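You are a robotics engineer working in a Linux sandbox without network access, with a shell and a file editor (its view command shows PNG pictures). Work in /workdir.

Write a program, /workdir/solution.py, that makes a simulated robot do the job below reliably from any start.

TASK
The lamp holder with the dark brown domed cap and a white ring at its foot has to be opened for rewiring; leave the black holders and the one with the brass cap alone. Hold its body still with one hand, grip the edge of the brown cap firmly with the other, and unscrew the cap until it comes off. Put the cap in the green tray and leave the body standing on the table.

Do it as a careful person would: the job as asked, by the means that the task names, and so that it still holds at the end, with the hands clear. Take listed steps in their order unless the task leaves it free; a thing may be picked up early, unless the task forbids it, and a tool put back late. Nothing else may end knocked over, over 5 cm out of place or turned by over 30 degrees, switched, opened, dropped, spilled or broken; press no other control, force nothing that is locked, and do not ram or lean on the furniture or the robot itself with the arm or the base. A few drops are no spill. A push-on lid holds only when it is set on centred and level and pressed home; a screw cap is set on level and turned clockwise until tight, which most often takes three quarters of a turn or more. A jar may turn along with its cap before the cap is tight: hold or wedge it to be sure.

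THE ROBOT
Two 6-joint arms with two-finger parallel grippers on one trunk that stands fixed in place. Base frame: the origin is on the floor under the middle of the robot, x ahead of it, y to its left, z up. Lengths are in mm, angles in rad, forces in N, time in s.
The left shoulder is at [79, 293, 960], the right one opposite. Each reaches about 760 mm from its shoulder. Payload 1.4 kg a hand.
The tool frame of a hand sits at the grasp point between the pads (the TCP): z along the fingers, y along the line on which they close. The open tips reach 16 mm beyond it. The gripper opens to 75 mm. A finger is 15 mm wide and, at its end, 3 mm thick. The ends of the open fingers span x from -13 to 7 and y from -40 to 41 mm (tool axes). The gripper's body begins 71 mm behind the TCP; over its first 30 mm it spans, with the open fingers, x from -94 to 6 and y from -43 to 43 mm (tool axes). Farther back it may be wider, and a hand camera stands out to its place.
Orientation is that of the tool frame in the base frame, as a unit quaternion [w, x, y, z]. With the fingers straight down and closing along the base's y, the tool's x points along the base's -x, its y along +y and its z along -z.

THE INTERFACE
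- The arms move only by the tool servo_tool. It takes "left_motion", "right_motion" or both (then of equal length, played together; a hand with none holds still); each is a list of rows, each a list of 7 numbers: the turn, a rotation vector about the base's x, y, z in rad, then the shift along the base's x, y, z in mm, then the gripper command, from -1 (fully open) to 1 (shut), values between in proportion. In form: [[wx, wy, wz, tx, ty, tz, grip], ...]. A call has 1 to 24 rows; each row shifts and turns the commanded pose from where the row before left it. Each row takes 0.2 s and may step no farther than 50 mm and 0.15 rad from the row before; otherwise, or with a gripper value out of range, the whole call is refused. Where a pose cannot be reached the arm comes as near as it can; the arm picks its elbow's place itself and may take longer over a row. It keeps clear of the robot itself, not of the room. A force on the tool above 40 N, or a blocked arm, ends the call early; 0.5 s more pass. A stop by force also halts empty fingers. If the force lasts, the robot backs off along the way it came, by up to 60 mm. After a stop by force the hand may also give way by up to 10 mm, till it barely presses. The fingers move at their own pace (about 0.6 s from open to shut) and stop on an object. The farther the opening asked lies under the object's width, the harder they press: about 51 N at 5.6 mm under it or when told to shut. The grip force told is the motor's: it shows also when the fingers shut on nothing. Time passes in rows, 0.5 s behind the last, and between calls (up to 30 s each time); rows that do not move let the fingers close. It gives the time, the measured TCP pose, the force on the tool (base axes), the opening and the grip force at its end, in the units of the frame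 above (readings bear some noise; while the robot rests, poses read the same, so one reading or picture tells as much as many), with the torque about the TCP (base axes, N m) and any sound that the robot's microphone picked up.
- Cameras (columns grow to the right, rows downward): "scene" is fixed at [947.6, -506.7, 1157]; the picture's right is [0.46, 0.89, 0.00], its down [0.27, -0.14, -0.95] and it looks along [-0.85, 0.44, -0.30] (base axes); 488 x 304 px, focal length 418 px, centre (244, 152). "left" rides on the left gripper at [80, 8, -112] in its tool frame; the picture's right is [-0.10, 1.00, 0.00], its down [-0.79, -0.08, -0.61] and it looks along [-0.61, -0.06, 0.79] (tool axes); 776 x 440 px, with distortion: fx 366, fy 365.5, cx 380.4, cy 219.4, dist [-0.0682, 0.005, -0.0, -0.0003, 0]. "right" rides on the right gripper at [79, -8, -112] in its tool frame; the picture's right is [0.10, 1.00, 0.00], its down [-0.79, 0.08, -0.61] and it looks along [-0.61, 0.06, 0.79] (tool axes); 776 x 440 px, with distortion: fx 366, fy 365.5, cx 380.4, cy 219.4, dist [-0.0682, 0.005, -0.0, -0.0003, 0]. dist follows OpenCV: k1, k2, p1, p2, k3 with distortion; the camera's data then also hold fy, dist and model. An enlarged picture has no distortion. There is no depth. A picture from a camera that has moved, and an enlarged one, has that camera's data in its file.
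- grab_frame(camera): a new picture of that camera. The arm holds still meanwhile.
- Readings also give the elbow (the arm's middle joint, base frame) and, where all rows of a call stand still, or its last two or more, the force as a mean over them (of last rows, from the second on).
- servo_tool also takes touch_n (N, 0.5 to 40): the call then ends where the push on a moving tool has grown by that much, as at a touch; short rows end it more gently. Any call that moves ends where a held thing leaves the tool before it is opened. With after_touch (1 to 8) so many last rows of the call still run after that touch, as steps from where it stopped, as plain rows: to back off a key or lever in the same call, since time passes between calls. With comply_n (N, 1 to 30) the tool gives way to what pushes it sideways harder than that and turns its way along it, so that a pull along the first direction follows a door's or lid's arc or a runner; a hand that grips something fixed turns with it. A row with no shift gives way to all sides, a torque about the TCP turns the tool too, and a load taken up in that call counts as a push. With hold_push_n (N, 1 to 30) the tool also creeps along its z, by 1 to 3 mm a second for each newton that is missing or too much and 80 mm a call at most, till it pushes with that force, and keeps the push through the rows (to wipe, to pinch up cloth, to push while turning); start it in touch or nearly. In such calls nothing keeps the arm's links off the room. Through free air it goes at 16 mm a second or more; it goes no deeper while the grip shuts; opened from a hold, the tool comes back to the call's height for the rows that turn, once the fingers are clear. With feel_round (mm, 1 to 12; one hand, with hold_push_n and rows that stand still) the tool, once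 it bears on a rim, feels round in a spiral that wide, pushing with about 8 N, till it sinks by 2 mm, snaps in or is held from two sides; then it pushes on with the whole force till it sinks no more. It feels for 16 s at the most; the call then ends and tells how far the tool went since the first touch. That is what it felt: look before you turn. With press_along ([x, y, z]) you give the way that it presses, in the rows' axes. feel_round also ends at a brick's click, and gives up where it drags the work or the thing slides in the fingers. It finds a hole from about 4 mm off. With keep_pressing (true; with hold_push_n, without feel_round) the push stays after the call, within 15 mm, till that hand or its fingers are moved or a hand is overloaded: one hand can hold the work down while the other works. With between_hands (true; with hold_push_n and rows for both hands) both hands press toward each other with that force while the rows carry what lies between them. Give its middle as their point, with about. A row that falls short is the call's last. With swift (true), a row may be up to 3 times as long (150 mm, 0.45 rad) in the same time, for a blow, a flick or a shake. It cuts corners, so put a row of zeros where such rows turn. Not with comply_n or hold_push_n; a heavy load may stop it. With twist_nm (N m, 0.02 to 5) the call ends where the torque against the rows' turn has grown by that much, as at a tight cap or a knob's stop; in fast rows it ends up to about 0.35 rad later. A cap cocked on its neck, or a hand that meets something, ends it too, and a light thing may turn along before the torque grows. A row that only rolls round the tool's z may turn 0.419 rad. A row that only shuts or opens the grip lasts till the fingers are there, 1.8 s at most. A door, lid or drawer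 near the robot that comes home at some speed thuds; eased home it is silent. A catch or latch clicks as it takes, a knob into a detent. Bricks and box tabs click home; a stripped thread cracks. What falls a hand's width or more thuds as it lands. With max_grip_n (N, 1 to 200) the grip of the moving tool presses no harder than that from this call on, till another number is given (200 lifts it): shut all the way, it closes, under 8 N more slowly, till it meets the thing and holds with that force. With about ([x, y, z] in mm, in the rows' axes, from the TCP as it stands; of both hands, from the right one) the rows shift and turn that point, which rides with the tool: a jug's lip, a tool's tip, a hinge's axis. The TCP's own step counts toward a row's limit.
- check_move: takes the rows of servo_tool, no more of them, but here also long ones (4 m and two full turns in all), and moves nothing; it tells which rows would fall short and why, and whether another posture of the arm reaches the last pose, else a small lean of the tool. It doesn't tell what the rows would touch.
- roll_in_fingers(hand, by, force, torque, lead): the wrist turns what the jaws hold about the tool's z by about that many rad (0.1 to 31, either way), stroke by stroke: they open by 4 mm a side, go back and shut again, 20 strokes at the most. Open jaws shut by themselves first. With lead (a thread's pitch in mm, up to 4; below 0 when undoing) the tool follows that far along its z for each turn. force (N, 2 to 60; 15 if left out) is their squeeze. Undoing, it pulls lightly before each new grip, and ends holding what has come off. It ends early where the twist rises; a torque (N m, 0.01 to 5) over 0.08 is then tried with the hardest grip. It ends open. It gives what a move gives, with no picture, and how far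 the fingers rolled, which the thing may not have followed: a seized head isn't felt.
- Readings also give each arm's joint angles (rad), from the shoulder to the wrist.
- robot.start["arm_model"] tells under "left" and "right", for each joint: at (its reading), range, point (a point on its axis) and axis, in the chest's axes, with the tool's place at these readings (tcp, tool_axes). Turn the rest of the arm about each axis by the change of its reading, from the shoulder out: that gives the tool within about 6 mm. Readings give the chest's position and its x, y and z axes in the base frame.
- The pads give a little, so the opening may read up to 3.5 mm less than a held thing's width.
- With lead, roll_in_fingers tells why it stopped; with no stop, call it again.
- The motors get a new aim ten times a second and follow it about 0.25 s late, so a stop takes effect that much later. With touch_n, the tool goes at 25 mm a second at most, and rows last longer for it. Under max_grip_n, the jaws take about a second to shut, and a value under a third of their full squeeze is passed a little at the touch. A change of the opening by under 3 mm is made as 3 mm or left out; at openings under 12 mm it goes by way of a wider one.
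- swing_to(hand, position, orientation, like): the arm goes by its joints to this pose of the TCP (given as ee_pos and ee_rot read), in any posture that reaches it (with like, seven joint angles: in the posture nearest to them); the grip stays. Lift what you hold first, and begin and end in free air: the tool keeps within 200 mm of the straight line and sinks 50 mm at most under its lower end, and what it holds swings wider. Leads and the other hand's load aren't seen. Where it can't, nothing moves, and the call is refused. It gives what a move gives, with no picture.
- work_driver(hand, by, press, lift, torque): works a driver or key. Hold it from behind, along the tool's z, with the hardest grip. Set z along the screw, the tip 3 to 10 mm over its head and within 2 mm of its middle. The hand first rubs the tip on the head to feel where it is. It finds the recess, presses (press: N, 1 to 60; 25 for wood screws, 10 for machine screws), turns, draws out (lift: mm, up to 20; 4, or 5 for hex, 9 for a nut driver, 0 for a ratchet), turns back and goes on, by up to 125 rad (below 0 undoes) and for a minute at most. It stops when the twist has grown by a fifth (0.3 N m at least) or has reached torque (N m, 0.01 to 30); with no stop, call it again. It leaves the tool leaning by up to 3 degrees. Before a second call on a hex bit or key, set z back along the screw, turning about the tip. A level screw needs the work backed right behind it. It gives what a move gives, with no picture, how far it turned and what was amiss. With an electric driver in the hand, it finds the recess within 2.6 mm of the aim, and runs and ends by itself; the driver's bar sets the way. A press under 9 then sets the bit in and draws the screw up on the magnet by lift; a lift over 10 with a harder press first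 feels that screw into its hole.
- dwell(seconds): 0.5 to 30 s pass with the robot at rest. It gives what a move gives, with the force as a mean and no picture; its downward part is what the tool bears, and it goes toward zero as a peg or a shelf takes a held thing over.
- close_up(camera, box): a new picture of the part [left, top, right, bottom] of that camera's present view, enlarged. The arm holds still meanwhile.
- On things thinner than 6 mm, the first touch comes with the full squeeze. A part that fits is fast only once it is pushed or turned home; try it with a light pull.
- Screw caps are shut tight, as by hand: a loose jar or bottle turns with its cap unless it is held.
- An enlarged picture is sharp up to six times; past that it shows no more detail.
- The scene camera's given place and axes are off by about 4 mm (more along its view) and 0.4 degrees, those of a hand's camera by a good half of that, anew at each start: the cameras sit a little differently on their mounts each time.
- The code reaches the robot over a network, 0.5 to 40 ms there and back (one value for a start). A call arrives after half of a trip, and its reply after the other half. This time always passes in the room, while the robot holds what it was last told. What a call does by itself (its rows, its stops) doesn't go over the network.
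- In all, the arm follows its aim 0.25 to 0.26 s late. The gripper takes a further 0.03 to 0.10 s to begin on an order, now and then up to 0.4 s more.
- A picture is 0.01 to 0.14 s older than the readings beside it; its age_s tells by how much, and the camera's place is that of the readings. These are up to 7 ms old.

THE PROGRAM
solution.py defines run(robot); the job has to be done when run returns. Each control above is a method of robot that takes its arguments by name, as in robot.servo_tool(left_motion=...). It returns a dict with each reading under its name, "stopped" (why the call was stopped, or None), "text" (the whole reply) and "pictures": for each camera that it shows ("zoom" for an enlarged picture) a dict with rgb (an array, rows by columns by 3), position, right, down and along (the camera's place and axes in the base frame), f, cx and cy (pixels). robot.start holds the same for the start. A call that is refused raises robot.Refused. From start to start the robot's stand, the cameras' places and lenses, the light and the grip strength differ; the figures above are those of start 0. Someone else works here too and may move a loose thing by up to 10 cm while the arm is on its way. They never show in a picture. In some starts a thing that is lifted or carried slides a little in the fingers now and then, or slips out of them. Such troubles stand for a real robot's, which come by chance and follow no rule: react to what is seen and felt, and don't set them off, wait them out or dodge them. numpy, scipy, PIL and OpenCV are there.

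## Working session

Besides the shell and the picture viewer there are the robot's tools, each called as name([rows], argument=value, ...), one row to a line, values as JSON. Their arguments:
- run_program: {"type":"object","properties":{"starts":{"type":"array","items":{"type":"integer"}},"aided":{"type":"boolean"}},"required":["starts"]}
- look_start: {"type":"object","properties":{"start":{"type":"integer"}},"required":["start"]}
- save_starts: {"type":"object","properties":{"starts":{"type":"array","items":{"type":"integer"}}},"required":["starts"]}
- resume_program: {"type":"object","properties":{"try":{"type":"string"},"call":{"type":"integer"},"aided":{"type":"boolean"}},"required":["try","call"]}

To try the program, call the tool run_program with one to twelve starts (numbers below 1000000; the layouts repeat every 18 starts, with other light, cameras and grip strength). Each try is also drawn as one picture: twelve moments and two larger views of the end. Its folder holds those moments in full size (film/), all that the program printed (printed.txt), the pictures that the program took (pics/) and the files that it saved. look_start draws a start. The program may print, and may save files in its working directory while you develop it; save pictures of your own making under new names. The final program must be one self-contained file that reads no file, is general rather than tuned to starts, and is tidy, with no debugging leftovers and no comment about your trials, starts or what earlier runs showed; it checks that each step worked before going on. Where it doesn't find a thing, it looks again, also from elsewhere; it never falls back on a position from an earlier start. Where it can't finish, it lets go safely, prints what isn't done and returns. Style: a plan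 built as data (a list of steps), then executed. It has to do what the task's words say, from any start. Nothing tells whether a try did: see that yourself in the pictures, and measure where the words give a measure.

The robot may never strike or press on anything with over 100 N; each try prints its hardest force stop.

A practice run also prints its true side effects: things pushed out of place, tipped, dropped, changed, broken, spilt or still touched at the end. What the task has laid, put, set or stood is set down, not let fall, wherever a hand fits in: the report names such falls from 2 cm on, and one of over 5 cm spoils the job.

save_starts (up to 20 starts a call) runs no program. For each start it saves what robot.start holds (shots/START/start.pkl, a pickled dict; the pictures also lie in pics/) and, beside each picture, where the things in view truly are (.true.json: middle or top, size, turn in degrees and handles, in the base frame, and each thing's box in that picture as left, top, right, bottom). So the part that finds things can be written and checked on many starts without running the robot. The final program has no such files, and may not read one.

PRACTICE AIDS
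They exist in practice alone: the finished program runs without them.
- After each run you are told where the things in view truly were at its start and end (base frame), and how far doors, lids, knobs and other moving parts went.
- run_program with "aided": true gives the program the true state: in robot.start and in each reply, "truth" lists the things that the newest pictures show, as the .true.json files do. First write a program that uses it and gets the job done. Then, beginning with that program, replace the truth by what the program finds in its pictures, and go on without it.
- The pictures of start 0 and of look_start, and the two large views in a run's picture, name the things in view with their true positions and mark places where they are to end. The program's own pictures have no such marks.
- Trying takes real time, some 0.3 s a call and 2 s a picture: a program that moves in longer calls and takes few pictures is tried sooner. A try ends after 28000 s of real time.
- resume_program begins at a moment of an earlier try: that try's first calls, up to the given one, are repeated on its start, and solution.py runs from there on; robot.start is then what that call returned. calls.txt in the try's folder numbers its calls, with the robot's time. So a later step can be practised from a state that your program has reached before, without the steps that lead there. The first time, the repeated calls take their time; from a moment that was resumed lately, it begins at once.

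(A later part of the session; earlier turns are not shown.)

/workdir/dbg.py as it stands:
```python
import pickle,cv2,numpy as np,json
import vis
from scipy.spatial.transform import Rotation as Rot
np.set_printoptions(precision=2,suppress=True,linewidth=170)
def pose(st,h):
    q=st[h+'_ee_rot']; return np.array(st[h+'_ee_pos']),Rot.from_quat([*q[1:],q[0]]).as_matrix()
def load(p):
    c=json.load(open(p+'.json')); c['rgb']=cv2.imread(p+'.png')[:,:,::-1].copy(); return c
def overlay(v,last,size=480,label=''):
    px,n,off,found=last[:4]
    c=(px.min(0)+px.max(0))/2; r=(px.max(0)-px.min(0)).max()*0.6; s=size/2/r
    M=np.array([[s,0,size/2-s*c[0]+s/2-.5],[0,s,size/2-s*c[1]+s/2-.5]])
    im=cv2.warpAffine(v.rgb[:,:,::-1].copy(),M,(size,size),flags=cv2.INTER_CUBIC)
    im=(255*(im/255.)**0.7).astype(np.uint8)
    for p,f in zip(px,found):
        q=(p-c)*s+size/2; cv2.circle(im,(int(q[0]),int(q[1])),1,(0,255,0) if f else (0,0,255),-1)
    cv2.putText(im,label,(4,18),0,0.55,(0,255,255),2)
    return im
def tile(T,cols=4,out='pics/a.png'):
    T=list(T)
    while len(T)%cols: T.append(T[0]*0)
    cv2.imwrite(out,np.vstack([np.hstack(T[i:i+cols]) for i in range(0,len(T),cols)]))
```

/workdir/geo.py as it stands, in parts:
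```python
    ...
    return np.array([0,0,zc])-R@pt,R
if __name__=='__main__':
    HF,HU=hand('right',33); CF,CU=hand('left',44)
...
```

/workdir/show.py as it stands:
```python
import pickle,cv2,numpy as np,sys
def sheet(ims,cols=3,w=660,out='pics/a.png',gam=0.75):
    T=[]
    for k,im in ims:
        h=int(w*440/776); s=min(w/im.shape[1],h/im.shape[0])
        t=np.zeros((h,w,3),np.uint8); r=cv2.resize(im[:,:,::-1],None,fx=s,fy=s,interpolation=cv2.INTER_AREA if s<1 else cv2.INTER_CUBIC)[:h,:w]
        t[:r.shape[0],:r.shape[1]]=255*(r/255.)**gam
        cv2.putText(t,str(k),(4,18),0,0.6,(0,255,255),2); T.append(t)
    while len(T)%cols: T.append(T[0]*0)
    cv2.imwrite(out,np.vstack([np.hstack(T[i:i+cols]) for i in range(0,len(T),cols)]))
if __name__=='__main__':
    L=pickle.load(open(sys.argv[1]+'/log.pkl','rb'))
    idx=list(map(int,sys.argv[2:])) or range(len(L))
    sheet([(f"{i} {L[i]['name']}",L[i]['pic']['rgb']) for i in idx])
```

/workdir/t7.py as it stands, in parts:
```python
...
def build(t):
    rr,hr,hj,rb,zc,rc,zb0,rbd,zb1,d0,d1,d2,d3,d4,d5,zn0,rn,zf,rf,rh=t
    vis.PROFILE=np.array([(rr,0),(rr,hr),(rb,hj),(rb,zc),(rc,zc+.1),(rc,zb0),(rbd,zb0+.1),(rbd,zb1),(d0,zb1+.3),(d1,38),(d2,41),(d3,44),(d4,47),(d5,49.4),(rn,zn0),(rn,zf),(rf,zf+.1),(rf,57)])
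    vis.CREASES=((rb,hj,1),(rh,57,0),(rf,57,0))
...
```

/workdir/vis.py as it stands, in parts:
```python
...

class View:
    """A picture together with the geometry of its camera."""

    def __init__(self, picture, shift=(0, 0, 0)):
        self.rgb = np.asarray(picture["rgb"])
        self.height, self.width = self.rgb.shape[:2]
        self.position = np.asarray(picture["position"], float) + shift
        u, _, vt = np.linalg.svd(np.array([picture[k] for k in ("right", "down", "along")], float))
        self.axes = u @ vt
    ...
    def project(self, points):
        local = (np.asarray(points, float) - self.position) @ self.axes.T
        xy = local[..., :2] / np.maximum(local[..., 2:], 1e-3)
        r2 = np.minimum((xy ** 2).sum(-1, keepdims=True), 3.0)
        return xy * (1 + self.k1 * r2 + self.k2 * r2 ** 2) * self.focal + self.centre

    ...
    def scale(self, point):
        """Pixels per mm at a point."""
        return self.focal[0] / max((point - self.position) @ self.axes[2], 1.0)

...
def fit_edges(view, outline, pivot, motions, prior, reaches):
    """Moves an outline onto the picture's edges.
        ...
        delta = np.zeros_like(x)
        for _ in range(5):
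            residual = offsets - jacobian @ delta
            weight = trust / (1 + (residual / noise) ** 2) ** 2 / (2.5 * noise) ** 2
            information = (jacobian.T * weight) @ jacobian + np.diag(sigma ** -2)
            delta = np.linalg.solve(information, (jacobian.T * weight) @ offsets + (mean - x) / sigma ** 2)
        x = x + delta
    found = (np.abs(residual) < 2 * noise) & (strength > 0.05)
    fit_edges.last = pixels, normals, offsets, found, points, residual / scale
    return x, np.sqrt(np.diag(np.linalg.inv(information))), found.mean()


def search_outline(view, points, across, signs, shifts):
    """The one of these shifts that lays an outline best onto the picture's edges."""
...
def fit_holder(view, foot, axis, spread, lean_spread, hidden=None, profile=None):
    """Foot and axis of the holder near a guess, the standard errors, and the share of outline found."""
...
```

```bash
mkdir -p /workdir/src && cd /workdir && cat > src/a_base.py <<'E'
"""Unscrews the cap of the brown lamp holder and lays it in the green tray."""
import cv2
import numpy as np
from scipy.spatial.transform import Rotation

UP = np.array([0.0, 0.0, 1.0])

# Outline of the holder as (radius, height) from its foot to its top.
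PROFILE = np.array([
    (18.0, 0.0), (18.0, 6.7), (16.3, 6.9), (16.3, 26.9), (17.1, 27.0), (17.1, 33.2),
    (17.65, 33.3), (17.65, 35.4), (17.15, 35.7), (17.1, 38.0), (16.7, 41.0), (15.65, 44.0),
    (13.8, 47.0), (11.1, 49.4), (6.1, 51.4), (6.1, 53.5), (6.8, 53.6), (6.8, 57.0)])
# Circles that show as edges: radius, height, +1 where the side toward the foot is brighter.
CREASES = ((16.3, 6.9, 1), (4.8, 57.0, 0), (6.8, 57.0, 0))

# The corner of a fingertip on the camera's side, in the tool frame of shut fingers.
TIP = np.array([5.5, 0.0, 15.5])
# Edges of a finger's silhouette: from, to, and the way out of the finger.
FINGER_EDGES = np.array([
    [(4.4, 0.06, 15.5), (-4.6, 0.06, 15.5), (0, -1, 0)],
    [(-7.1, 0.06, 13.8), (-20.0, 0.06, -1.2), (0, -1, 0)],
    [(5.5, 3.03, 13.9), (5.5, 6.3, -4.5), (0, 1, 0)],
    [(5.5, 1.0, 15.4), (5.5, 2.1, 15.4), (0.7, 0, 0.7)]])
# How far each joint trails its command through friction, in rad.
JOINT_LAG = np.array([0.0035, 0.012, 0.009, 0.009, 0.007, 0.006])


class Trouble(Exception):
    """A step did not have its effect."""


def unit(v):
    v = np.asarray(v, float)
    return v / np.maximum(np.linalg.norm(v, axis=-1, keepdims=True), 1e-9)


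def turn(rotvec):
    return Rotation.from_rotvec(rotvec).as_matrix()


def rotvec(rotation):
    return Rotation.from_matrix(rotation).as_rotvec()


def heading(degrees):
    return np.array([np.cos(np.radians(degrees)), np.sin(np.radians(degrees)), 0.0])


def frame(position=(0, 0, 0), rotation=np.eye(3)):
    pose = np.eye(4)
    pose[:3, :3], pose[:3, 3] = rotation, position
    return pose


def place(pose, points):
    return np.asarray(points, float) @ pose[:3, :3].T + pose[:3, 3]


def standing(foot, axis):
    """The frame of a round thing from its foot and its axis."""
    cross = np.cross(UP, axis)
    return frame(foot, turn(unit(cross) * np.arctan2(np.linalg.norm(cross), axis[2])))


def posture(azimuth, lean, tip=(0, 0, 0)):
    """A tool pose with level jaws and its fingertips at tip.

    The camera is on the side opposite to the azimuth; a lean above zero tips it up over the
    fingertips, one below zero tips it down behind them. Angles are in degrees.
    """
    rotation = turn(np.radians(azimuth) * UP) @ turn((0, np.radians(lean), 0)) @ np.diag([-1.0, 1, -1])
    return frame(np.asarray(tip, float) - rotation @ TIP, rotation)


def grasp(azimuth, lean, height, past):
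    """A posture at a standing thing, its fingertips so high and so far past the axis."""
    return posture(azimuth, lean, height * UP - np.sign(lean) * past * heading(azimuth))


def raised(pose, height):
    return frame(height * UP) @ pose


def tip_gap(pose, other):
    return np.linalg.norm(place(pose, TIP) - place(other, TIP))


def angle_gap(pose, other):
    return np.degrees(np.linalg.norm(rotvec(pose[:3, :3] @ other[:3, :3].T)))

E
python - <<'E'
s=open('/workdir/vis.py').read()
s=s[s.index('class View:'):]
s=s.replace("    fit_edges.last = pixels, normals, offsets, found, points, residual / scale\n","    DEBUG('fit', pixels, normals, offsets, found, points, residual / scale)\n")
s+='''

def camera_shift(view, pose, opening):
    """Where a hand's camera truly sits against its given place, told by the fingertips (tool axes)."""
    steps = np.linspace(0, 1, 9)[:, None, None]
    start, end, out = FINGER_EDGES.transpose(1, 0, 2)
    along = unit(end - start)
    out = unit(out - (out * along).sum(-1, keepdims=True) * along)
    points = (start + steps * (end - start)).reshape(-1, 3) + (0, opening / 2, 0)
    across = np.tile(out, (len(steps), 1))
    tangents = np.tile(along, (len(steps), 1))
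    points, across, tangents = (np.vstack([v, v * (1, -1, 1)]) for v in (points, across, tangents))
    points, across, tangents = place(pose, points), across @ pose[:3, :3].T, tangents @ pose[:3, :3].T
    square = unit(np.cross(tangents, points - view.position))
    across = square * np.sign((square * across).sum(-1, keepdims=True))
    signs = np.ones(len(points))
    side = np.arange(-8, 8.1, 0.8)
    shifts = np.stack(np.meshgrid(side, side, (-5, 0, 5)), -1).reshape(-1, 3) @ view.axes
    start = search_outline(view, points, across, signs, shifts)[0]
    shift, _, share = fit_edges(view, lambda x: (points + x, across, signs), points.mean(0), np.eye(3, 6),
                                (start, np.zeros(3), np.full(3, 3.0)), (1.2, 0.8, 0.5, 0.4))
    return -shift @ pose[:3, :3], share

'''
open('/workdir/src/b_vis.py','w').write('\n'+s)
E
cat > src/c_arm.py <<'E'

class Hand:
    """One arm with its gripper and its camera. All poses are in the terms of this arm's readings."""

    def __init__(self, robot, name, readings):
        self.robot, self.name, self.readings = robot, name, readings
        self.aim = self.pose
        self.grip = -1.0
        self.lead = np.array([-JOINT_LAG, JOINT_LAG])
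        model = robot.start["arm_model"][name]
        moving = np.ptp(model["range"], axis=1) > 0
        self.moving = moving
        self.chain = [np.array(model[key], float)[moving] for key in ("at", "point", "axis")]
        self.tool = np.array(model["tcp"], float)
        self.base = self.chain[1][0] + robot.start["chest position"]
        self.lens = View(robot.start["pictures"][name])
        self.lens_pose = self.pose
        self.lens_shift = np.zeros(3)

    @property
    def pose(self):
        w, x, y, z = self.readings[self.name + "_ee_rot"]
        return frame(self.readings[self.name + "_ee_pos"], Rotation.from_quat((x, y, z, w)).as_matrix())

    @property
    def opening(self):
        return self.readings[self.name + "_opening"]

    def call(self, control, **arguments):
        reply = getattr(self.robot, control)(**arguments)
        self.readings.update(reply)
        return reply

    def jacobian(self, joints):
        """Turn and shift of the tool for each joint."""
        moved, points, axes = np.eye(4), [], []
        for angle, at, point, axis in zip(joints, *self.chain):
            points.append(place(moved, point))
            axes.append(moved[:3, :3] @ axis)
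            rotation = turn(unit(axis) * (angle - at))
            moved = moved @ frame(point - rotation @ point, rotation)
        return np.hstack([axes, np.cross(axes, place(moved, self.tool) - points)]).T

    def joint_step(self, joints, start, end):
        weight = np.repeat([200.0, 1.0], 3)
        jacobian = self.jacobian(joints) * weight[:, None]
        return np.linalg.solve(jacobian.T @ jacobian + 25 * np.eye(6), jacobian.T @ (row(start, end) * weight))

    def follow(self, aims, **options):
        """Sends the commanded pose through these poses."""
        rows = []
        for aim in aims:
            step = row(self.aim, aim)
            parts = int(max(np.linalg.norm(step[:3]) / 0.14, np.linalg.norm(step[3:]) / 45)) + 1
            rows += [[*map(float, step / parts), self.grip]] * parts
            self.aim = aim
        for first in range(0, len(rows), 24):
            reply = self.call("servo_tool", **{self.name + "_motion": rows[first:first + 24]}, **options)
            if reply["stopped"]:
                self.aim = self.pose
                raise Trouble(f"the {self.name} hand was stopped: {reply['stopped']}")

    def move(self, target, speed=25.0, free=True):
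        """Takes the fingertips straight to a pose, leading each joint by as much as its friction holds back."""
        start = self.pose
        spin = rotvec(target[:3, :3] @ start[:3, :3].T)
        count = int(max(tip_gap(start, target) / speed, np.linalg.norm(spin) / min(0.012 * speed, 0.11))) + 1
        joints = np.array(self.readings[self.name + "_joint angles"])[self.moving]
        owed, way, before, aims = np.zeros(6), np.zeros(6), start, []
        for share in np.arange(1, count + 1) / count:
            rotation = turn(share * spin) @ start[:3, :3]
            tip = (1 - share) * place(start, TIP) + share * place(target, TIP)
            pose = frame(tip - rotation @ TIP, rotation)
            step = self.joint_step(joints, before, pose)
            joints, owed, before = joints + step, owed + step, pose
            way = np.where(np.abs(owed) > 0.12 * JOINT_LAG + 0.0004, np.sign(owed), way)
            owed[way == np.sign(owed)] = 0
            lead = self.jacobian(joints) @ (self.lead[1] * (way > 0) + self.lead[0] * (way < 0))
            aims.append(frame(pose[:3, 3] + lead[3:], turn(lead[:3]) @ rotation))
        self.follow(aims)
        if free:
            short = np.clip(self.joint_step(joints, self.pose, target), -0.5 * JOINT_LAG, 0.5 * JOINT_LAG)
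            self.lead += 0.4 * short * np.array([way < 0, way > 0])
            self.lead = np.clip(self.lead, np.outer((-2, 0), JOINT_LAG), np.outer((0, 2), JOINT_LAG))
        DEBUG('move', self, target)

    def settle(self, target, speed=8.0, within=1.0):
        """Moves to a pose and corrects what the arm falls short of it."""
        for _ in range(4):
            self.move(target, speed)
            if tip_gap(self.pose, target) < within:
                break

    def touch_down(self, most):
        """Lowers the hand till the table stops it; tells whether it did."""
        start = self.pose
        for depth in np.arange(3.0, most + 6, 3.0):
            self.move(raised(start, -depth), 3.0, free=False)
            if place(self.pose, TIP)[2] - place(start, TIP)[2] + depth > 4.5:
                self.follow([self.pose])
                return True
        return False

    def set_opening(self, opening, force=200):
        """Opens or shuts the fingers while the arm rests."""
        self.grip = float(np.clip(1 - opening / 37.5, -1, 1))
        self.follow([self.pose] * 3, max_grip_n=force)

    def view(self, picture):
        return View(picture, self.pose[:3, :3] @ self.lens_shift)

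    def look(self):
        return self.view(self.call("grab_frame", camera=self.name)["pictures"][self.name])

    def look_at(self, point, radius):
        """An enlarged view of a ball of space."""
        point = place(self.lens_pose @ np.linalg.inv(self.pose), point)
        size = np.array([self.lens.width, self.lens.height])
        half = size / 2 * np.clip(2 * radius * self.lens.scale(point) / size[1], 0.2, 1)
        middle = np.clip(self.lens.project(point), half, size - half)
        box = [int(v) for v in (*(middle - half), *(middle + half))]
        return self.view(self.call("close_up", camera=self.name, box=box)["pictures"]["zoom"])

    def calibrate(self):
        """Finds the true place of the camera on the hand; the fingers must stand before a light ground."""
        self.lens_shift = np.zeros(3)
        view = self.look_at(place(self.pose, (0, 0, 8)), 0.3 * self.opening + 14)
        shift, share = camera_shift(view, self.pose, self.opening)
        DEBUG('note', f'{self.name} lens {shift} {share:.2f}')
        if share < 0.7:
            raise Trouble(f"the {self.name} fingertips do not show clearly")
        self.lens_shift = shift

    def locate(self, guess, spread, lean_spread):
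        """The frame of the holder near a guess, or None where it does not show."""
        view = self.look_at(place(guess, 28 * UP), 34 + spread)
        foot, axis, error, share = fit_holder(view, guess[:3, 3], guess[:3, 2], spread, np.radians(lean_spread))
        DEBUG('note', f'{self.name} sees foot {foot} moved {foot - guess[:3, 3]} axis {np.degrees(axis[:2])} err {error[:3]} {np.degrees(error[3:])} share {share:.2f}')
        return standing(foot, axis) if share > 0.35 else None


def row(start, end):
    """Turn and shift from one pose to another."""
    return np.concatenate([rotvec(end[:3, :3] @ start[:3, :3].T), end[:3, 3] - start[:3, 3]])

E
cat > src/z_debug.py <<'E'

import pickle as _pickle
np.set_printoptions(precision=1, suppress=True, linewidth=200)
_LOG, _TXT = [], open('trace.txt', 'w')


def DEBUG(kind, *a):
    if kind == 'fit':
        if _LOG: _LOG[-1].setdefault('fits', []).append(a)
    elif kind == 'note':
        _TXT.write(f'[{len(_LOG) - 1}] {a[0]}\n')
        if _LOG: _LOG[-1].setdefault('notes', []).append(a[0])
    elif kind == 'data':
        if _LOG: _LOG[-1].setdefault('data', []).append(a)
    elif kind == 'move':
        h, t = a; r = h.readings
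        _TXT.write(f"   #{_Spy.n} {h.name[0]} t{r['time']:.0f} tip {place(h.pose, TIP)} err {place(h.pose, TIP) - place(t, TIP)} {angle_gap(h.pose, t):.1f}deg F {r[h.name + '_ft_force']} M {r[h.name + '_moment']} op {h.opening}\n")
    _TXT.flush()


class _Spy:
    n = 0

    def __init__(self, robot):
        self.robot, self.start, self.st = robot, robot.start, dict(robot.start)
        self.Refused = robot.Refused

    def __getattr__(self, name):
        def call(**k):
            r = getattr(self.robot, name)(**k); _Spy.n += 1
            self.st.update(r)
            for cam, pic in r.get('pictures', {}).items():
                pic = dict(pic)
                _LOG.append(dict(name=k.get('camera', '') + ('_zoom' if cam == 'zoom' else ''), pic=pic, call=_Spy.n, st={a: b for a, b in self.st.items() if a != 'pictures'}))
            ex = [l for l in r['text'].split('\n') if not l.startswith(('time', 'left_', 'right_', 'chest')) and 'allow a turn' not in l]
            if ex and name not in ('close_up', 'grab_frame'): _TXT.write(f'   #{_Spy.n} !! {ex}\n')
            return r
        return call


_run = run


def run(robot):
    try:
        _run(_Spy(robot))
    finally:
        _TXT.flush()
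        _pickle.dump(_LOG, open('log.pkl', 'wb'))
E
cat > exp2.py <<'E'

def watch(robot, point, half=60):
    v = View(robot.start['pictures']['scene']); u = v.project(point)
    hv = half * v.height / v.width
    u = np.clip(u, (half, hv), (v.width - half, v.height - hv))
    robot.close_up(camera='scene', box=[int(u[0] - half), int(u[1] - hv), int(u[0] + half), int(u[1] + hv)])


def run(robot):
    readings = dict(robot.start)
    L, R = Hand(robot, 'left', readings), Hand(robot, 'right', readings)
    H = np.array([t['centre'] for t in robot.start['truth'] if t['name'] == 'brown lamp holder'][0]); H[2] = 760
    L.move(posture(0, 0, (280, 250, 960)))
    R.move(posture(0, -10, (280, -230, 960)))
    for h in (L, R):
        h.set_opening(45); h.calibrate()
    R.set_opening(75)
    W = np.array([min(H[0] - 80, 400), H[1] - 115, 760.])
    az = np.degrees(np.arctan2(*(H - R.base)[1::-1]))
    F = frame(H); G = grasp(az, -35, 14, 5)
    for up, spread in ((100, 30), (55, 10), (15, 5), (0, 3)):
        R.settle(raised(F @ G, up), 25 if up > 90 else 8, 3 if up else 1.5)
        F = R.locate(F, spread, 4)
    R.settle(F @ G)
    R.set_opening(0, 25)
    DEBUG('note', f'picked {R.opening}')
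    P = R.pose
    R.move(raised(P, 16), 6)
    az2 = np.degrees(np.arctan2(*(W - R.base)[1::-1]))
    Q = frame(W - H + F[:3, 3]) @ frame(rotation=turn(np.radians(az2 - az) * UP)) @ frame(-F[:3, 3]) @ P
    R.move(raised(Q, 16), 15)
    R.move(raised(Q, 8), 5)
    DEBUG('note', f'touch {R.touch_down(25)} at {place(R.pose, TIP)} expected {place(Q, TIP)}')
    R.set_opening(75)
    F = R.locate(R.pose @ np.linalg.inv(P) @ F, 4, 3)
    R.move(raised(R.pose, 90), 12)
    AZ = -70
    G = grasp(AZ, 39, 14.5, 3)
    R.move(raised(F @ G, 110))
    R.set_opening(55)
    for up, spread in ((100, 30), (60, 10), (25, 5), (8, 3)):
        R.settle(raised(F @ G, up), 8, 3 if up > 10 else 1.5)
        F = R.locate(F, spread, 4)
    R.settle(raised(F @ G, 8))
    DEBUG('note', f'touch {R.touch_down(25)} at {place(R.pose, TIP)} expected {place(F @ G, TIP)}')
    F = R.locate(F, 3, 3)
    DEBUG('note', f'tip in holder {place(np.linalg.inv(F) @ R.pose, TIP)}')
    watch(robot, W + 30 * UP, 100)
    R.set_opening(0)
    DEBUG('note', f'held {R.opening}')
    F = R.locate(F, 3, 3)
    watch(robot, W + 30 * UP, 45)
    C = frame(W)
    back = lambda pose, d, up: frame(-d * heading(AZ) + up * UP) @ pose
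    G = grasp(AZ, -58, 36, -2)
    L.move(back(C @ G, 90, 120))
    L.set_opening(55)
    for d, up, spread in ((70, 70, 30), (45, 35, 10), (25, 12, 5), (12, 3, 3)):
        L.settle(back(C @ G, d, up), 8, 2)
        C = L.locate(C, spread, 4)
    R.look()
    watch(robot, W + 80 * UP, 130)
    L.settle(C @ G, 4)
    C = L.locate(C, 3, 3)
    R.look()
    watch(robot, W + 80 * UP, 130)
    watch(robot, W + 30 * UP, 45)
E
cat > build.sh <<'E'
#!/bin/bash
# build.sh FILE: debug build with FILE as the job
cd /workdir && cat src/a_base.py src/b_vis.py src/c_arm.py "$@" src/z_debug.py > solution.py && python -m py_compile solution.py
E
chmod +x build.sh && ./build.sh exp2.py && cat > lib.py <<'E'
exec(open('/workdir/src/a_base.py').read()+open('/workdir/src/b_vis.py').read()+open('/workdir/src/c_arm.py').read())
import pickle
np.set_printoptions(precision=2,suppress=True,linewidth=170)
LAST={}
def DEBUG(kind,*a): LAST[kind]=a
def tool(st,h):
    w,x,y,z=st[h+'_ee_rot']; return frame(st[h+'_ee_pos'],Rotation.from_quat((x,y,z,w)).as_matrix())
E
python - <<'E'
from lib import *
for s in (0,1,2,5,9,15):
    L=pickle.load(open(f'runs/007_start{s}/log.pkl','rb'))
    o=[]
    for i in (1,2,6,7):
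        e=L[i]; h=e['name'].split('_')[0]; sh,share=camera_shift(View(e['pic']),tool(e['st'],h),e['st'][h+'_opening']); o.append(f'{sh} {share:.2f}')
    print(s,*o)
E
```

```text
0 [ 0.07  0.27 -1.04] 0.93 [ 0.15  0.33 -1.33] 0.93 [-2.68 -0.87  3.51] 0.97 [-2.38 -1.19  3.03] 0.97
1 [3.94 0.01 0.04] 0.94 [3.81 0.17 0.07] 0.94 [ 2.95 -1.04 -2.27] 0.99 [ 3.04 -1.26 -2.23] 0.99
2 [-0.26 -1.18  0.43] 0.89 [-0.14 -1.04  0.3 ] 0.97 [ 0.49  0.14 -2.79] 0.96 [ 0.54  0.07 -2.8 ] 0.97
5 [ 0.92  2.32 -0.96] 0.78 [ 0.92  2.13 -1.  ] 0.96 [ 3.47 -1.1  -1.72] 0.85 [ 3.4  -1.44 -1.67] 0.99
9 [1.46 1.55 3.85] 0.92 [1.69 1.53 3.45] 0.94 [ 2.43 -1.04 -4.11] 0.86 [ 2.63 -1.   -4.15] 0.96
15 [-0.35  0.53 -0.47] 0.93 [-0.48  0.47 -0.38] 0.97 [-0.9  -1.07 -1.2 ] 0.93 [-1.15 -1.16 -0.22] 0.97
```

run_program(starts=[1], aided=true)

```text
start 1: the program crashed; ended at 29 s after 29 calls; force stops 0; side effects: brown holder was pushed out of place; picture: runs/008_start1/film.png
truly, at the start (base frame, mm): brown lamp holder middle [420.0, -90.0, 780.0], turned 180.0 degrees; sorting tray middle [320.0, 90.0, 774.0], turned 180.0 degrees; brown lamp holder cap middle [420.0, -90.0, 805.0], turned 180.0 degrees; sorting tray middle [478.0, 60.0, 774.0], turned 179.0 degrees; kitchen scale tare button middle [452.0, -345.0, 779.0], slid to -0.0 (shut 0.0, open 2.0); kitchen scale middle [538.0, -290.0, 769.0], turned -90.0 degrees; screwdriver middle [445.0, 399.0, 768.0], turned 0.0 degrees; dusting brush middle [670.0, -150.0, 768.0], turned -6.0 degrees; bulb carton middle [686.0, 295.0, 785.0], turned 178.0 degrees
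truly, at the end (base frame, mm): brown lamp holder middle [352.0, -197.0, 780.0], turned 168.0 degrees; brown lamp holder cap middle [352.0, -197.0, 805.0], turned 168.0 degrees; kitchen scale tare button middle [452.0, -345.0, 779.0], slid to -0.0 (shut 0.0, open 2.0); kitchen scale middle [538.0, -290.0, 769.0], turned -90.0 degrees; sorting tray middle [320.0, 90.0, 774.0], turned 180.0 degrees; sorting tray middle [478.0, 60.0, 774.0], turned 179.0 degrees; screwdriver middle [445.0, 399.0, 768.0], turned 0.0 degrees; dusting brush middle [670.0, -150.0, 768.0], turned -6.0 degrees; sooty fuse middle [479.0, 584.0, 767.0], turned -177.0 degrees; fuse dish middle [478.0, 585.0, 767.0], turned 180.0 degrees; lot two bulb carton flap middle [685.0, 254.0, 783.0], turned to 0.0 degrees (shut 0.0, open 170.0); bulb carton middle [686.0, 295.0, 785.0], turned 178.0 degrees
truly, parts that move: kitchen scale tare button slides from 0 (shut) to 2 (open) mm: -0 at the start, -0 to -0 on the way, -0 at the end; lot two bulb carton flap turns from 0 (shut) to 170 (open) degrees: 0 at the start, 0 to 0 on the way, 0 at the end
Traceback (most recent call last):
  File "solution.py", line 567, in run
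    _run(_Spy(robot))
    ~~~~^^^^^^^^^^^^^
  File "solution.py", line 493, in run
    R.move(raised(F @ G, 110))
                  ~~^~~
ValueError: matmul: Input operand 0 does not have enough dimensions (has 0, gufunc core with signature (n?,k),(k,m?)->(n?,m?) requires 1)
```

```bash
cd /workdir && cat runs/008_start1/trace.txt | cut -c1-170 && cat > ov.py <<'E'
"""ov.py RUN [size] idx...: fits drawn on the pictures"""
import pickle,cv2,numpy as np,sys
from dbg import tile
def over(e,size,label,dots=True):
    rgb=e['pic']['rgb']; H,W=rgb.shape[:2]
    if 'fits' in e:
        px,n,off,found=e['fits'][-1][:4]
        c=(px.min(0)+px.max(0))/2; r=max((px.max(0)-px.min(0)).max()*0.75,40)
    else: px=[];found=[]; c=np.array([W/2,H/2]); r=H*0.6
    s=size/2/r
    M=np.array([[s,0,size/2-s*c[0]+s/2-.5],[0,s,size/2-s*c[1]+s/2-.5]])
    im=cv2.warpAffine(rgb[:,:,::-1].copy(),M,(size,size),flags=cv2.INTER_CUBIC)
    im=(255*(im/255.)**0.65).astype(np.uint8)
    if dots:
      for p,f in zip(px,found):
        q=(p-c)*s+size/2; cv2.circle(im,(int(q[0]),int(q[1])),1,(0,255,0) if f else (0,0,255),-1)
    cv2.putText(im,label,(4,18),0,0.55,(0,255,255),2)
    return im
if __name__=='__main__':
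    L=pickle.load(open(sys.argv[1]+'/log.pkl','rb')); size=int(sys.argv[2])
    idx=list(map(int,sys.argv[3:])) or range(len(L))
    tile([over(L[i],size,f"{i} {L[i]['name']}") for i in idx],min(len(idx),2000//size))
E
python ov.py runs/008_start1 400 2 3 4 5 6
```

```text
   #1 l t2 tip [277.5 250.3 960.7] err [-2.5  0.3  0.7] 0.4deg F [1.3, -1.2, 0.6] M [0.02, -0.06, 0.01] op 75.0
   #2 r t3 tip [ 280.8 -230.8  960.8] err [ 0.8 -0.8  0.8] 0.3deg F [3.4, 2.3, 2.6] M [-0.04, 0.07, -0.02] op 75.0
[0] left lens [ 3.9 -0.1 -0.1] 0.96
[1] right lens [ 1.7 -1.8 -2.4] 0.94
   #8 r t9 tip [424.3 -86.8 875.2] err [-0.   0.6  1.2] 0.3deg F [-5.5, -3.3, -0.4] M [-0.05, 0.05, -0.07] op 75.0
[2] right sees foot [425.2 -88.5 761. ] moved [5.2 1.5 1. ] axis [-0.2  1.9] err [0.3 0.2 0.4] [0.5 0.4] share 0.79
   #10 r t11 tip [428.1 -86.3 827.8] err [-1.4 -0.7 -2.1] 0.2deg F [-3.0, -2.4, 2.8] M [0.01, 0.15, 0.0] op 75.0
[3] right sees foot [424.2 -88.1 761.5] moved [-1.   0.4  0.5] axis [-1.1  1.7] err [0.1 0.1 0.1] [0.2 0.2] share 0.79
   #12 r t13 tip [427.  -86.6 789.4] err [-1.2 -1.5 -1.1] 0.3deg F [1.6, -0.4, 3.0] M [-0.03, 0.08, 0.06] op 75.0
[4] right sees foot [423.6 -86.5 761.4] moved [-0.6  1.5 -0.1] axis [-1.7  1.5] err [0.1 0.1 0.1] [0.2 0.2] share 0.78
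   #14 r t14 tip [427.2 -84.2 774.9] err [-0.3 -0.5 -0.6] 0.4deg F [0.4, -0.4, 2.0] M [-0.07, 0.09, 0.07] op 75.0
[5] right sees foot [422.7 -85.1 761.4] moved [-0.9  1.4 -0. ] axis [-1.6  1.2] err [0.1 0.1 0.1] [0.2 0.2] share 0.73
   #16 r t15 tip [426.1 -83.9 774.5] err [-0.5 -1.6 -1. ] 0.2deg F [5.9, 2.2, -4.1] M [0.05, 0.02, 0.07] op 75.0
   #17 r t15 tip [424.8 -83.1 774.5] err [-1.8 -0.8 -1. ] 0.4deg F [-1.0, -0.3, -0.5] M [-0.02, 0.02, -0.01] op 75.0
   #18 r t16 tip [428.  -81.2 776.2] err [1.4 1.1 0.8] 0.4deg F [-0.7, -0.9, -0.7] M [0.0, 0.03, 0.03] op 75.0
   #19 r t17 tip [426.6 -82.2 775.4] err [-0.   0.  -0.1] 0.2deg F [1.1, 1.3, -0.5] M [-0.02, 0.03, 0.01] op 75.0
[5] picked 55.0
   #21 r t19 tip [425.  -84.9 789.7] err [-1.3 -1.7 -1.6] 0.4deg F [-2.9, -1.5, -0.1] M [0.05, -0.14, -0.1] op 34.5
   #22 r t22 tip [ 345.2 -198.9  791.3] err [-1.4  0.1 -0. ] 0.5deg F [4.2, 2.1, -2.7] M [-0.06, 0.07, 0.06] op 34.5
   #23 r t22 tip [ 351.2 -197.8  787.3] err [4.5 1.2 4. ] 1.4deg F [-2.5, -0.4, 4.3] M [-0.06, 0.06, 0.01] op 34.5
   #24 r t23 tip [ 354.6 -196.1  787.5] err [3.4 1.7 3.2] 0.9deg F [-0.2, 1.5, 5.2] M [-0.08, 0.11, -0.08] op 34.5
   #25 r t24 tip [ 358.6 -193.6  787.5] err [7.4 4.2 6.2] 2.1deg F [-0.7, -0.9, 6.3] M [0.03, 0.12, 0.04] op 34.5
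[5] touch True at [ 359.3 -193.8  788.1] expected [ 346.6 -199.   775.3]
[6] right sees foot [ 357.2 -194.8  769. ] moved [ 1.  -0.3 -5. ] axis [-7.  -0.7] err [0.5 0.2 0.3] [0.4 0.4] share 0.31
   #29 r t29 tip [ 360.8 -193.6  880.5] err [1.4 0.2 2.4] 0.5deg F [-0.5, -0.4, -3.5] M [0.04, -0.08, 0.01] op 74.5
```

View /workdir/pics/a.png

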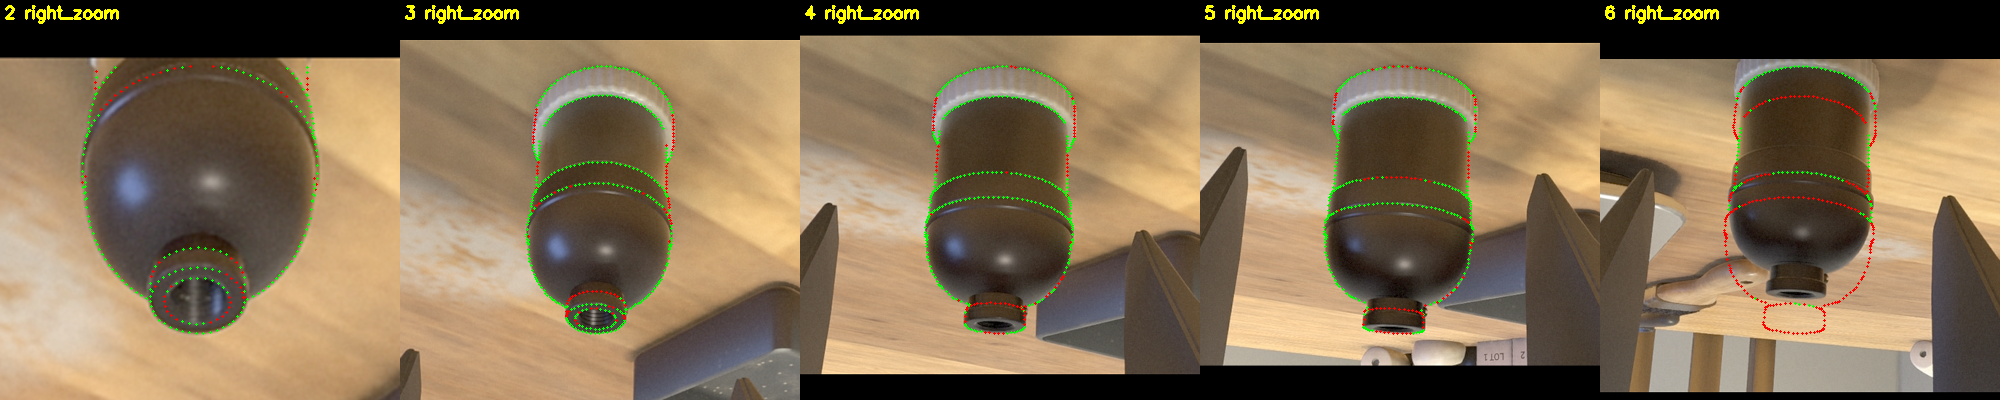

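```bash
cd /workdir && python - <<'E'
s=open('src/c_arm.py').read()
s=s.replace('''        self.grip = float(np.clip(1 - opening / 37.5, -1, 1))
        self.follow([self.pose] * 3, max_grip_n=force)
''','''        self.grip = float(np.clip(1 - opening / 37.5, -1, 1))
        rest = self.pose
        for _ in range(6):
            before = self.opening
            self.follow([rest] * 2, max_grip_n=force)
            if abs(self.opening - opening) < 2 or abs(self.opening - before) < 0.3:
                break
''')
s=s.replace("+ depth > 4.5:","+ depth > 3.5:")
open('src/c_arm.py','w').write(s)
s=open('exp2.py').read()
s=s.replace('''    for up, spread in ((100, 30), (55, 10), (15, 5), (0, 3)):
        R.settle(raised(F @ G, up), 25 if up > 90 else 8, 3 if up else 1.5)''','''    for up, spread in ((90, 30), (50, 10), (10, 5)):
        R.settle(frame(-0.6 * up * heading(az)) @ raised(F @ G, up), 25 if up > 80 else 8, 3)''')
s=s.replace("R.settle(F @ G)\n","R.settle(F @ G, 6, 2)\n").replace("@ P\n    R.move(raised(Q, 16), 15)\n    R.move(raised(Q, 8), 5)","@ P\n    R.move(raised(Q, 16), 15)\n    R.move(raised(Q, 7), 5, False)")
s=s.replace("np.linalg.inv(P) @ F, 4, 3)","np.linalg.inv(P) @ F, 12, 3)")
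open('exp2.py','w').write(s)
E
./build.sh exp2.py
```

```text
(no output)
```

run_program(starts=[1], aided=true)

```text
start 1: the program ran to its end; ended at 61 s after 70 calls; force stops 0; side effects: brown holder is still touched; picture: runs/009_start1/film.png
truly, at the start (base frame, mm): brown lamp holder middle [420.0, -90.0, 780.0], turned 180.0 degrees; sorting tray middle [320.0, 90.0, 774.0], turned 180.0 degrees; brown lamp holder cap middle [420.0, -90.0, 805.0], turned 180.0 degrees; sorting tray middle [478.0, 60.0, 774.0], turned 179.0 degrees; kitchen scale tare button middle [452.0, -345.0, 779.0], slid to -0.0 (shut 0.0, open 2.0); kitchen scale middle [538.0, -290.0, 769.0], turned -90.0 degrees; screwdriver middle [445.0, 399.0, 768.0], turned 0.0 degrees; dusting brush middle [670.0, -150.0, 768.0], turned -6.0 degrees; bulb carton middle [686.0, 295.0, 785.0], turned 178.0 degrees
truly, at the end (base frame, mm): brown lamp holder middle [342.0, -202.0, 781.0], turned 168.0 degrees; brown lamp holder cap middle [341.0, -202.0, 805.0], turned 168.0 degrees; kitchen scale tare button middle [452.0, -345.0, 779.0], slid to -0.0 (shut 0.0, open 2.0); kitchen scale middle [538.0, -290.0, 769.0], turned -90.0 degrees; sorting tray middle [320.0, 90.0, 774.0], turned 180.0 degrees; sorting tray middle [478.0, 60.0, 774.0], turned 179.0 degrees
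truly, parts that move: kitchen scale tare button slides from 0 (shut) to 2 (open) mm: -0 at the start, -0 to -0 on the way, -0 at the end; lot two bulb carton flap turns from 0 (shut) to 170 (open) degrees: 0 at the start, 0 to 0 on the way, 0 at the end
```

```bash
cd /workdir && sed -n '12,200p' runs/009_start1/trace.txt | cut -c1-150 && python ov.py runs/009_start1 400 $(seq 5 24)
```

```text
[4] picked 34.0
   #19 r t18 tip [426.  -85.8 788.4] err [-1.9 -1.8 -2.6] 0.6deg F [-0.3, 0.1, -2.7] M [0.01, -0.13, 0.03] op 34.0
   #20 r t21 tip [ 345.9 -200.2  790.2] err [-2.3 -0.2 -0.8] 0.4deg F [5.3, 3.4, -3.7] M [-0.03, 0.05, -0.07] op 34.0
   #21 r t22 tip [ 344.3 -201.4  779.3] err [-4.  -1.5 -2.7] 0.6deg F [-0.4, 1.5, 1.8] M [-0.04, 0.06, -0.02] op 34.0
   #22 r t22 tip [ 341.4 -202.1  773.8] err [-2.8 -0.7 -2.4] 0.5deg F [-1.3, -0.5, 2.5] M [-0.04, 0.13, 0.02] op 34.0
   #23 r t23 tip [ 344.8 -201.8  773.8] err [ 0.5 -0.3  0.5] 0.2deg F [-2.3, 1.9, 5.1] M [-0.04, 0.05, -0.09] op 34.0
   #24 r t24 tip [ 346.9 -199.4  773.6] err [2.6 2.  3.4] 1.0deg F [-0.8, -0.5, 6.3] M [-0.12, 0.15, -0.03] op 34.0
   #25 r t26 tip [ 352.1 -198.5  773.3] err [7.8 3.  6.1] 2.0deg F [-1.5, 0.4, 7.4] M [-0.07, 0.19, -0.02] op 34.0
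[4] touch True at [ 352.3 -197.2  774. ] expected [ 348.2 -199.9  775. ]
[5] right sees foot [ 346.8 -199.1  760.7] moved [-0.7 -1.5  0.3] axis [-1.   1.9] err [0.2 0.1 0.1] [0.3 0.2] share 0.75
   #29 r t29 tip [ 353.4 -197.   865.4] err [ 1.3 -0.3  1.3] 0.4deg F [1.0, -0.9, -2.9] M [0.02, -0.07, 0.07] op 74.5
   #30 r t34 tip [ 346.7 -195.8  885.9] err [ 1.2 -0.   0.8] 0.2deg F [1.9, 0.1, -1.1] M [-0.12, -0.01, 0.11] op 74.5
   #32 r t35 tip [ 345.8 -195.7  875.4] err [0.2 0.1 0.4] 0.5deg F [1.1, 0.4, 1.4] M [0.01, 0.06, -0.06] op 54.5
[6] right sees foot [ 338.5 -204.2  748.3] moved [ -8.3  -5.1 -12.3] axis [0.2 1. ] err [0.1 0.1 0.6] [0.3 0.2] share 0.86
   #34 r t38 tip [ 337.6 -201.3  822.7] err [ 0.1 -0.2 -0.1] 0.4deg F [0.5, 0.5, 2.6] M [-0.06, 0.08, 0.08] op 54.5
[7] right sees foot [ 338.5 -203.8  754.1] moved [-0.   0.5  5.8] axis [0.4 1.9] err [0.  0.  0.3] [0.1 0.1] share 0.92
   #36 r t39 tip [ 338.1 -200.2  793.7] err [0.5 0.3 0.2] 0.1deg F [-0.2, -0.9, 3.1] M [0.06, 0.06, 0.04] op 54.5
[8] right sees foot [ 338.1 -201.5  753.8] moved [-0.4  2.3 -0.3] axis [0.3 2. ] err [0.1 0.  0.2] [0.1 0.1] share 0.95
   #38 r t40 tip [ 335.9 -197.8  776.8] err [-1.3  0.4  0.6] 0.5deg F [-1.3, 1.4, 2.2] M [0.09, 0.02, -0.02] op 54.5
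[9] right sees foot [ 338.  -201.2  754.5] moved [-0.1  0.3  0.7] axis [0.4 2. ] err [0.1 0.  0.2] [0.1 0.1] share 0.94
   #40 r t41 tip [ 336.2 -198.1  777.6] err [-0.9 -0.2  0.7] 0.3deg F [-1.2, -0.8, -0.9] M [-0.05, 0.01, -0.06] op 54.5
   #41 r t42 tip [ 335.9 -197.8  777.3] err [-1.2  0.1  0.4] 0.3deg F [-2.2, -0.1, 1.2] M [0.01, 0.06, -0.15] op 54.5
   #42 r t42 tip [ 336.4 -198.6  777.6] err [-0.7 -0.7  0.8] 0.4deg F [-4.1, 0.1, 2.3] M [-0.17, -0.14, -0.06] op 54.5
   #43 r t43 tip [ 336.1 -197.5  777.6] err [-1.   0.4  0.7] 0.3deg F [-1.1, -0.5, 0.0] M [-0.04, 0.01, -0.1] op 54.5
   #44 r t44 tip [ 335.3 -197.5  775.6] err [-0.8  0.   1. ] 0.2deg F [-2.2, -0.8, 3.5] M [-0.15, -0.1, -0.11] op 54.5
   #45 r t45 tip [ 335.5 -197.6  775.4] err [-0.6 -0.1  3.8] 0.2deg F [-5.4, 0.0, 5.4] M [-0.45, -0.47, -0.32] op 54.5
[9] touch True at [ 335.3 -197.7  776.1] expected [ 337.1 -197.9  768.9]
[10] right sees foot [ 338.3 -201.2  754.9] moved [0.3 0.1 0.4] axis [0.4 2. ] err [0.1 0.  0.2] [0.1 0.1] share 0.93
[10] tip in holder [-3.2  2.7 21.2]
[11] held 33.0
[12] right sees foot [ 336.5 -201.8  755.1] moved [-1.9 -0.6  0.2] axis [-0.   1.9] err [0.1 0.  0.2] [0.1 0.1] share 0.92
   #53 l t51 tip [ 308.  -118.2  914.4] err [-0.6  0.4 -1.6] 0.4deg F [-2.6, 4.6, 0.3] M [0.08, 0.07, 0.05] op 45.0
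   #55 l t54 tip [ 315.6 -136.9  865.4] err [ 0.2  0.4 -0.6] 0.4deg F [-2.3, 3.8, 1.5] M [0.08, 0.07, -0.04] op 55.0
[14] left sees foot [ 340.3 -225.8  785.5] moved [  0.3 -20.8  25.5] axis [-2.4  2.5] err [0.2 0.5 0.2] [0.3 0.5] share 0.70
   #57 l t56 tip [ 322.1 -180.1  856.5] err [-0.6 -0.1  0.2] 0.3deg F [-2.0, 3.9, 0.9] M [0.03, 0.0, -0.01] op 55.0
[15] left sees foot [ 336.9 -225.   784.3] moved [-3.4  0.7 -1.2] axis [-2.2  2.7] err [0.1 0.3 0.1] [0.2 0.4] share 0.69
   #59 l t58 tip [ 327.4 -200.4  835.1] err [ 1.1 -2.5  3. ] 0.7deg F [-0.1, 2.8, -1.0] M [-0.07, -0.04, -0.12] op 55.0
   #60 l t58 tip [ 327.2 -197.6  832.3] err [1.  0.3 0.2] 0.2deg F [1.5, -1.9, 0.0] M [-0.06, -0.03, -0.03] op 55.0
[16] left sees foot [ 335.8 -225.2  783.5] moved [-1.1 -0.1 -0.8] axis [-1.7  3.4] err [0.1 0.4 0.2] [0.2 0.5] share 0.62
   #62 l t60 tip [ 329.5 -210.7  823.2] err [-0.5 -0.8  0.9] 0.3deg F [-0.4, 2.7, 3.2] M [0.13, 0.02, -0.03] op 55.0
[17] left sees foot [ 333.4 -223.7  782.9] moved [-2.5  1.5 -0.6] axis [-2.7  4.3] err [0.1 0.2 0.1] [0.2 0.4] share 0.78
   #66 l t61 tip [ 330.9 -218.5  818. ] err [-0.1  0.6 -0.5] 0.4deg F [-1.0, 3.8, 1.4] M [0.03, 0.07, -0.03] op 55.0
[20] left sees foot [ 333.3 -222.4  783.4] moved [-0.1  1.3  0.5] axis [-3.   4.2] err [0.1 0.2 0.1] [0.2 0.4] share 0.81Traceback (most recent call last):
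  File "/workdir/ov.py", line 22, in <module>
    tile([over(L[i],size,f"{i} {L[i]['name']}") for i in idx],min(len(idx),2000//size))
               ~^^^
IndexError: list index out of range
```

View /workdir/pics/a.png

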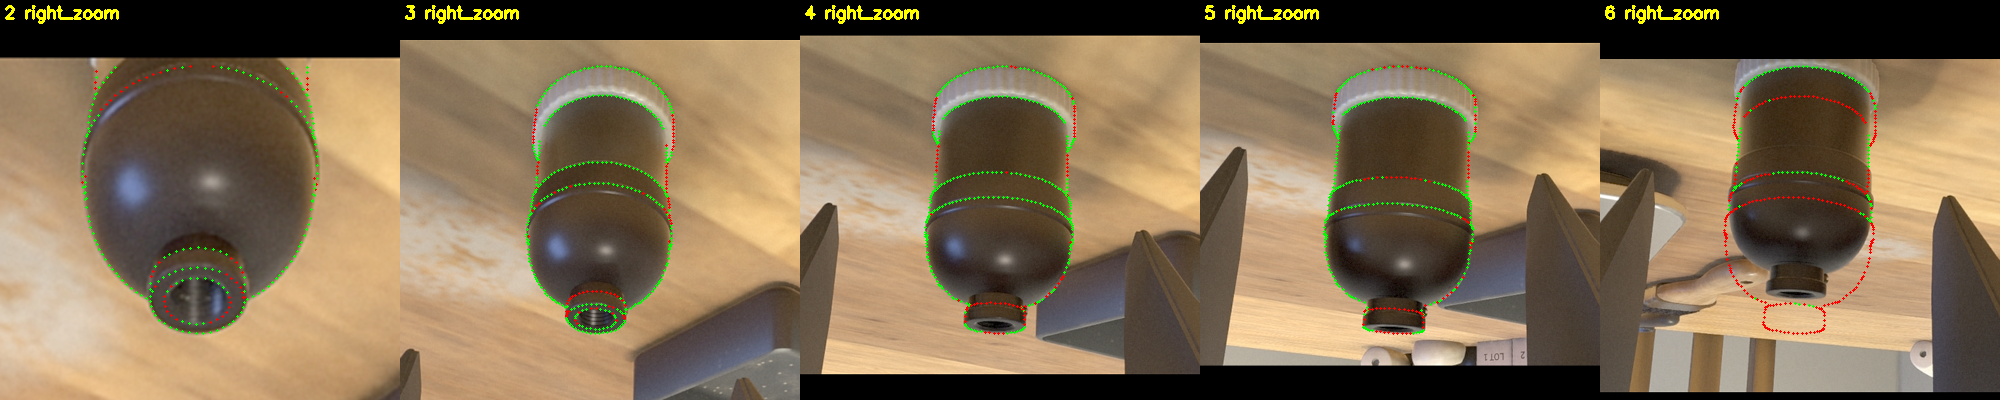

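```bash
cd /workdir && python ov.py runs/009_start1 400 6 10 12 14 15 16 17 20 && cp pics/a.png pics/b.png && python show.py runs/009_start1 11 13 18 19 20 21 22 23
```

```text
(no output)
```

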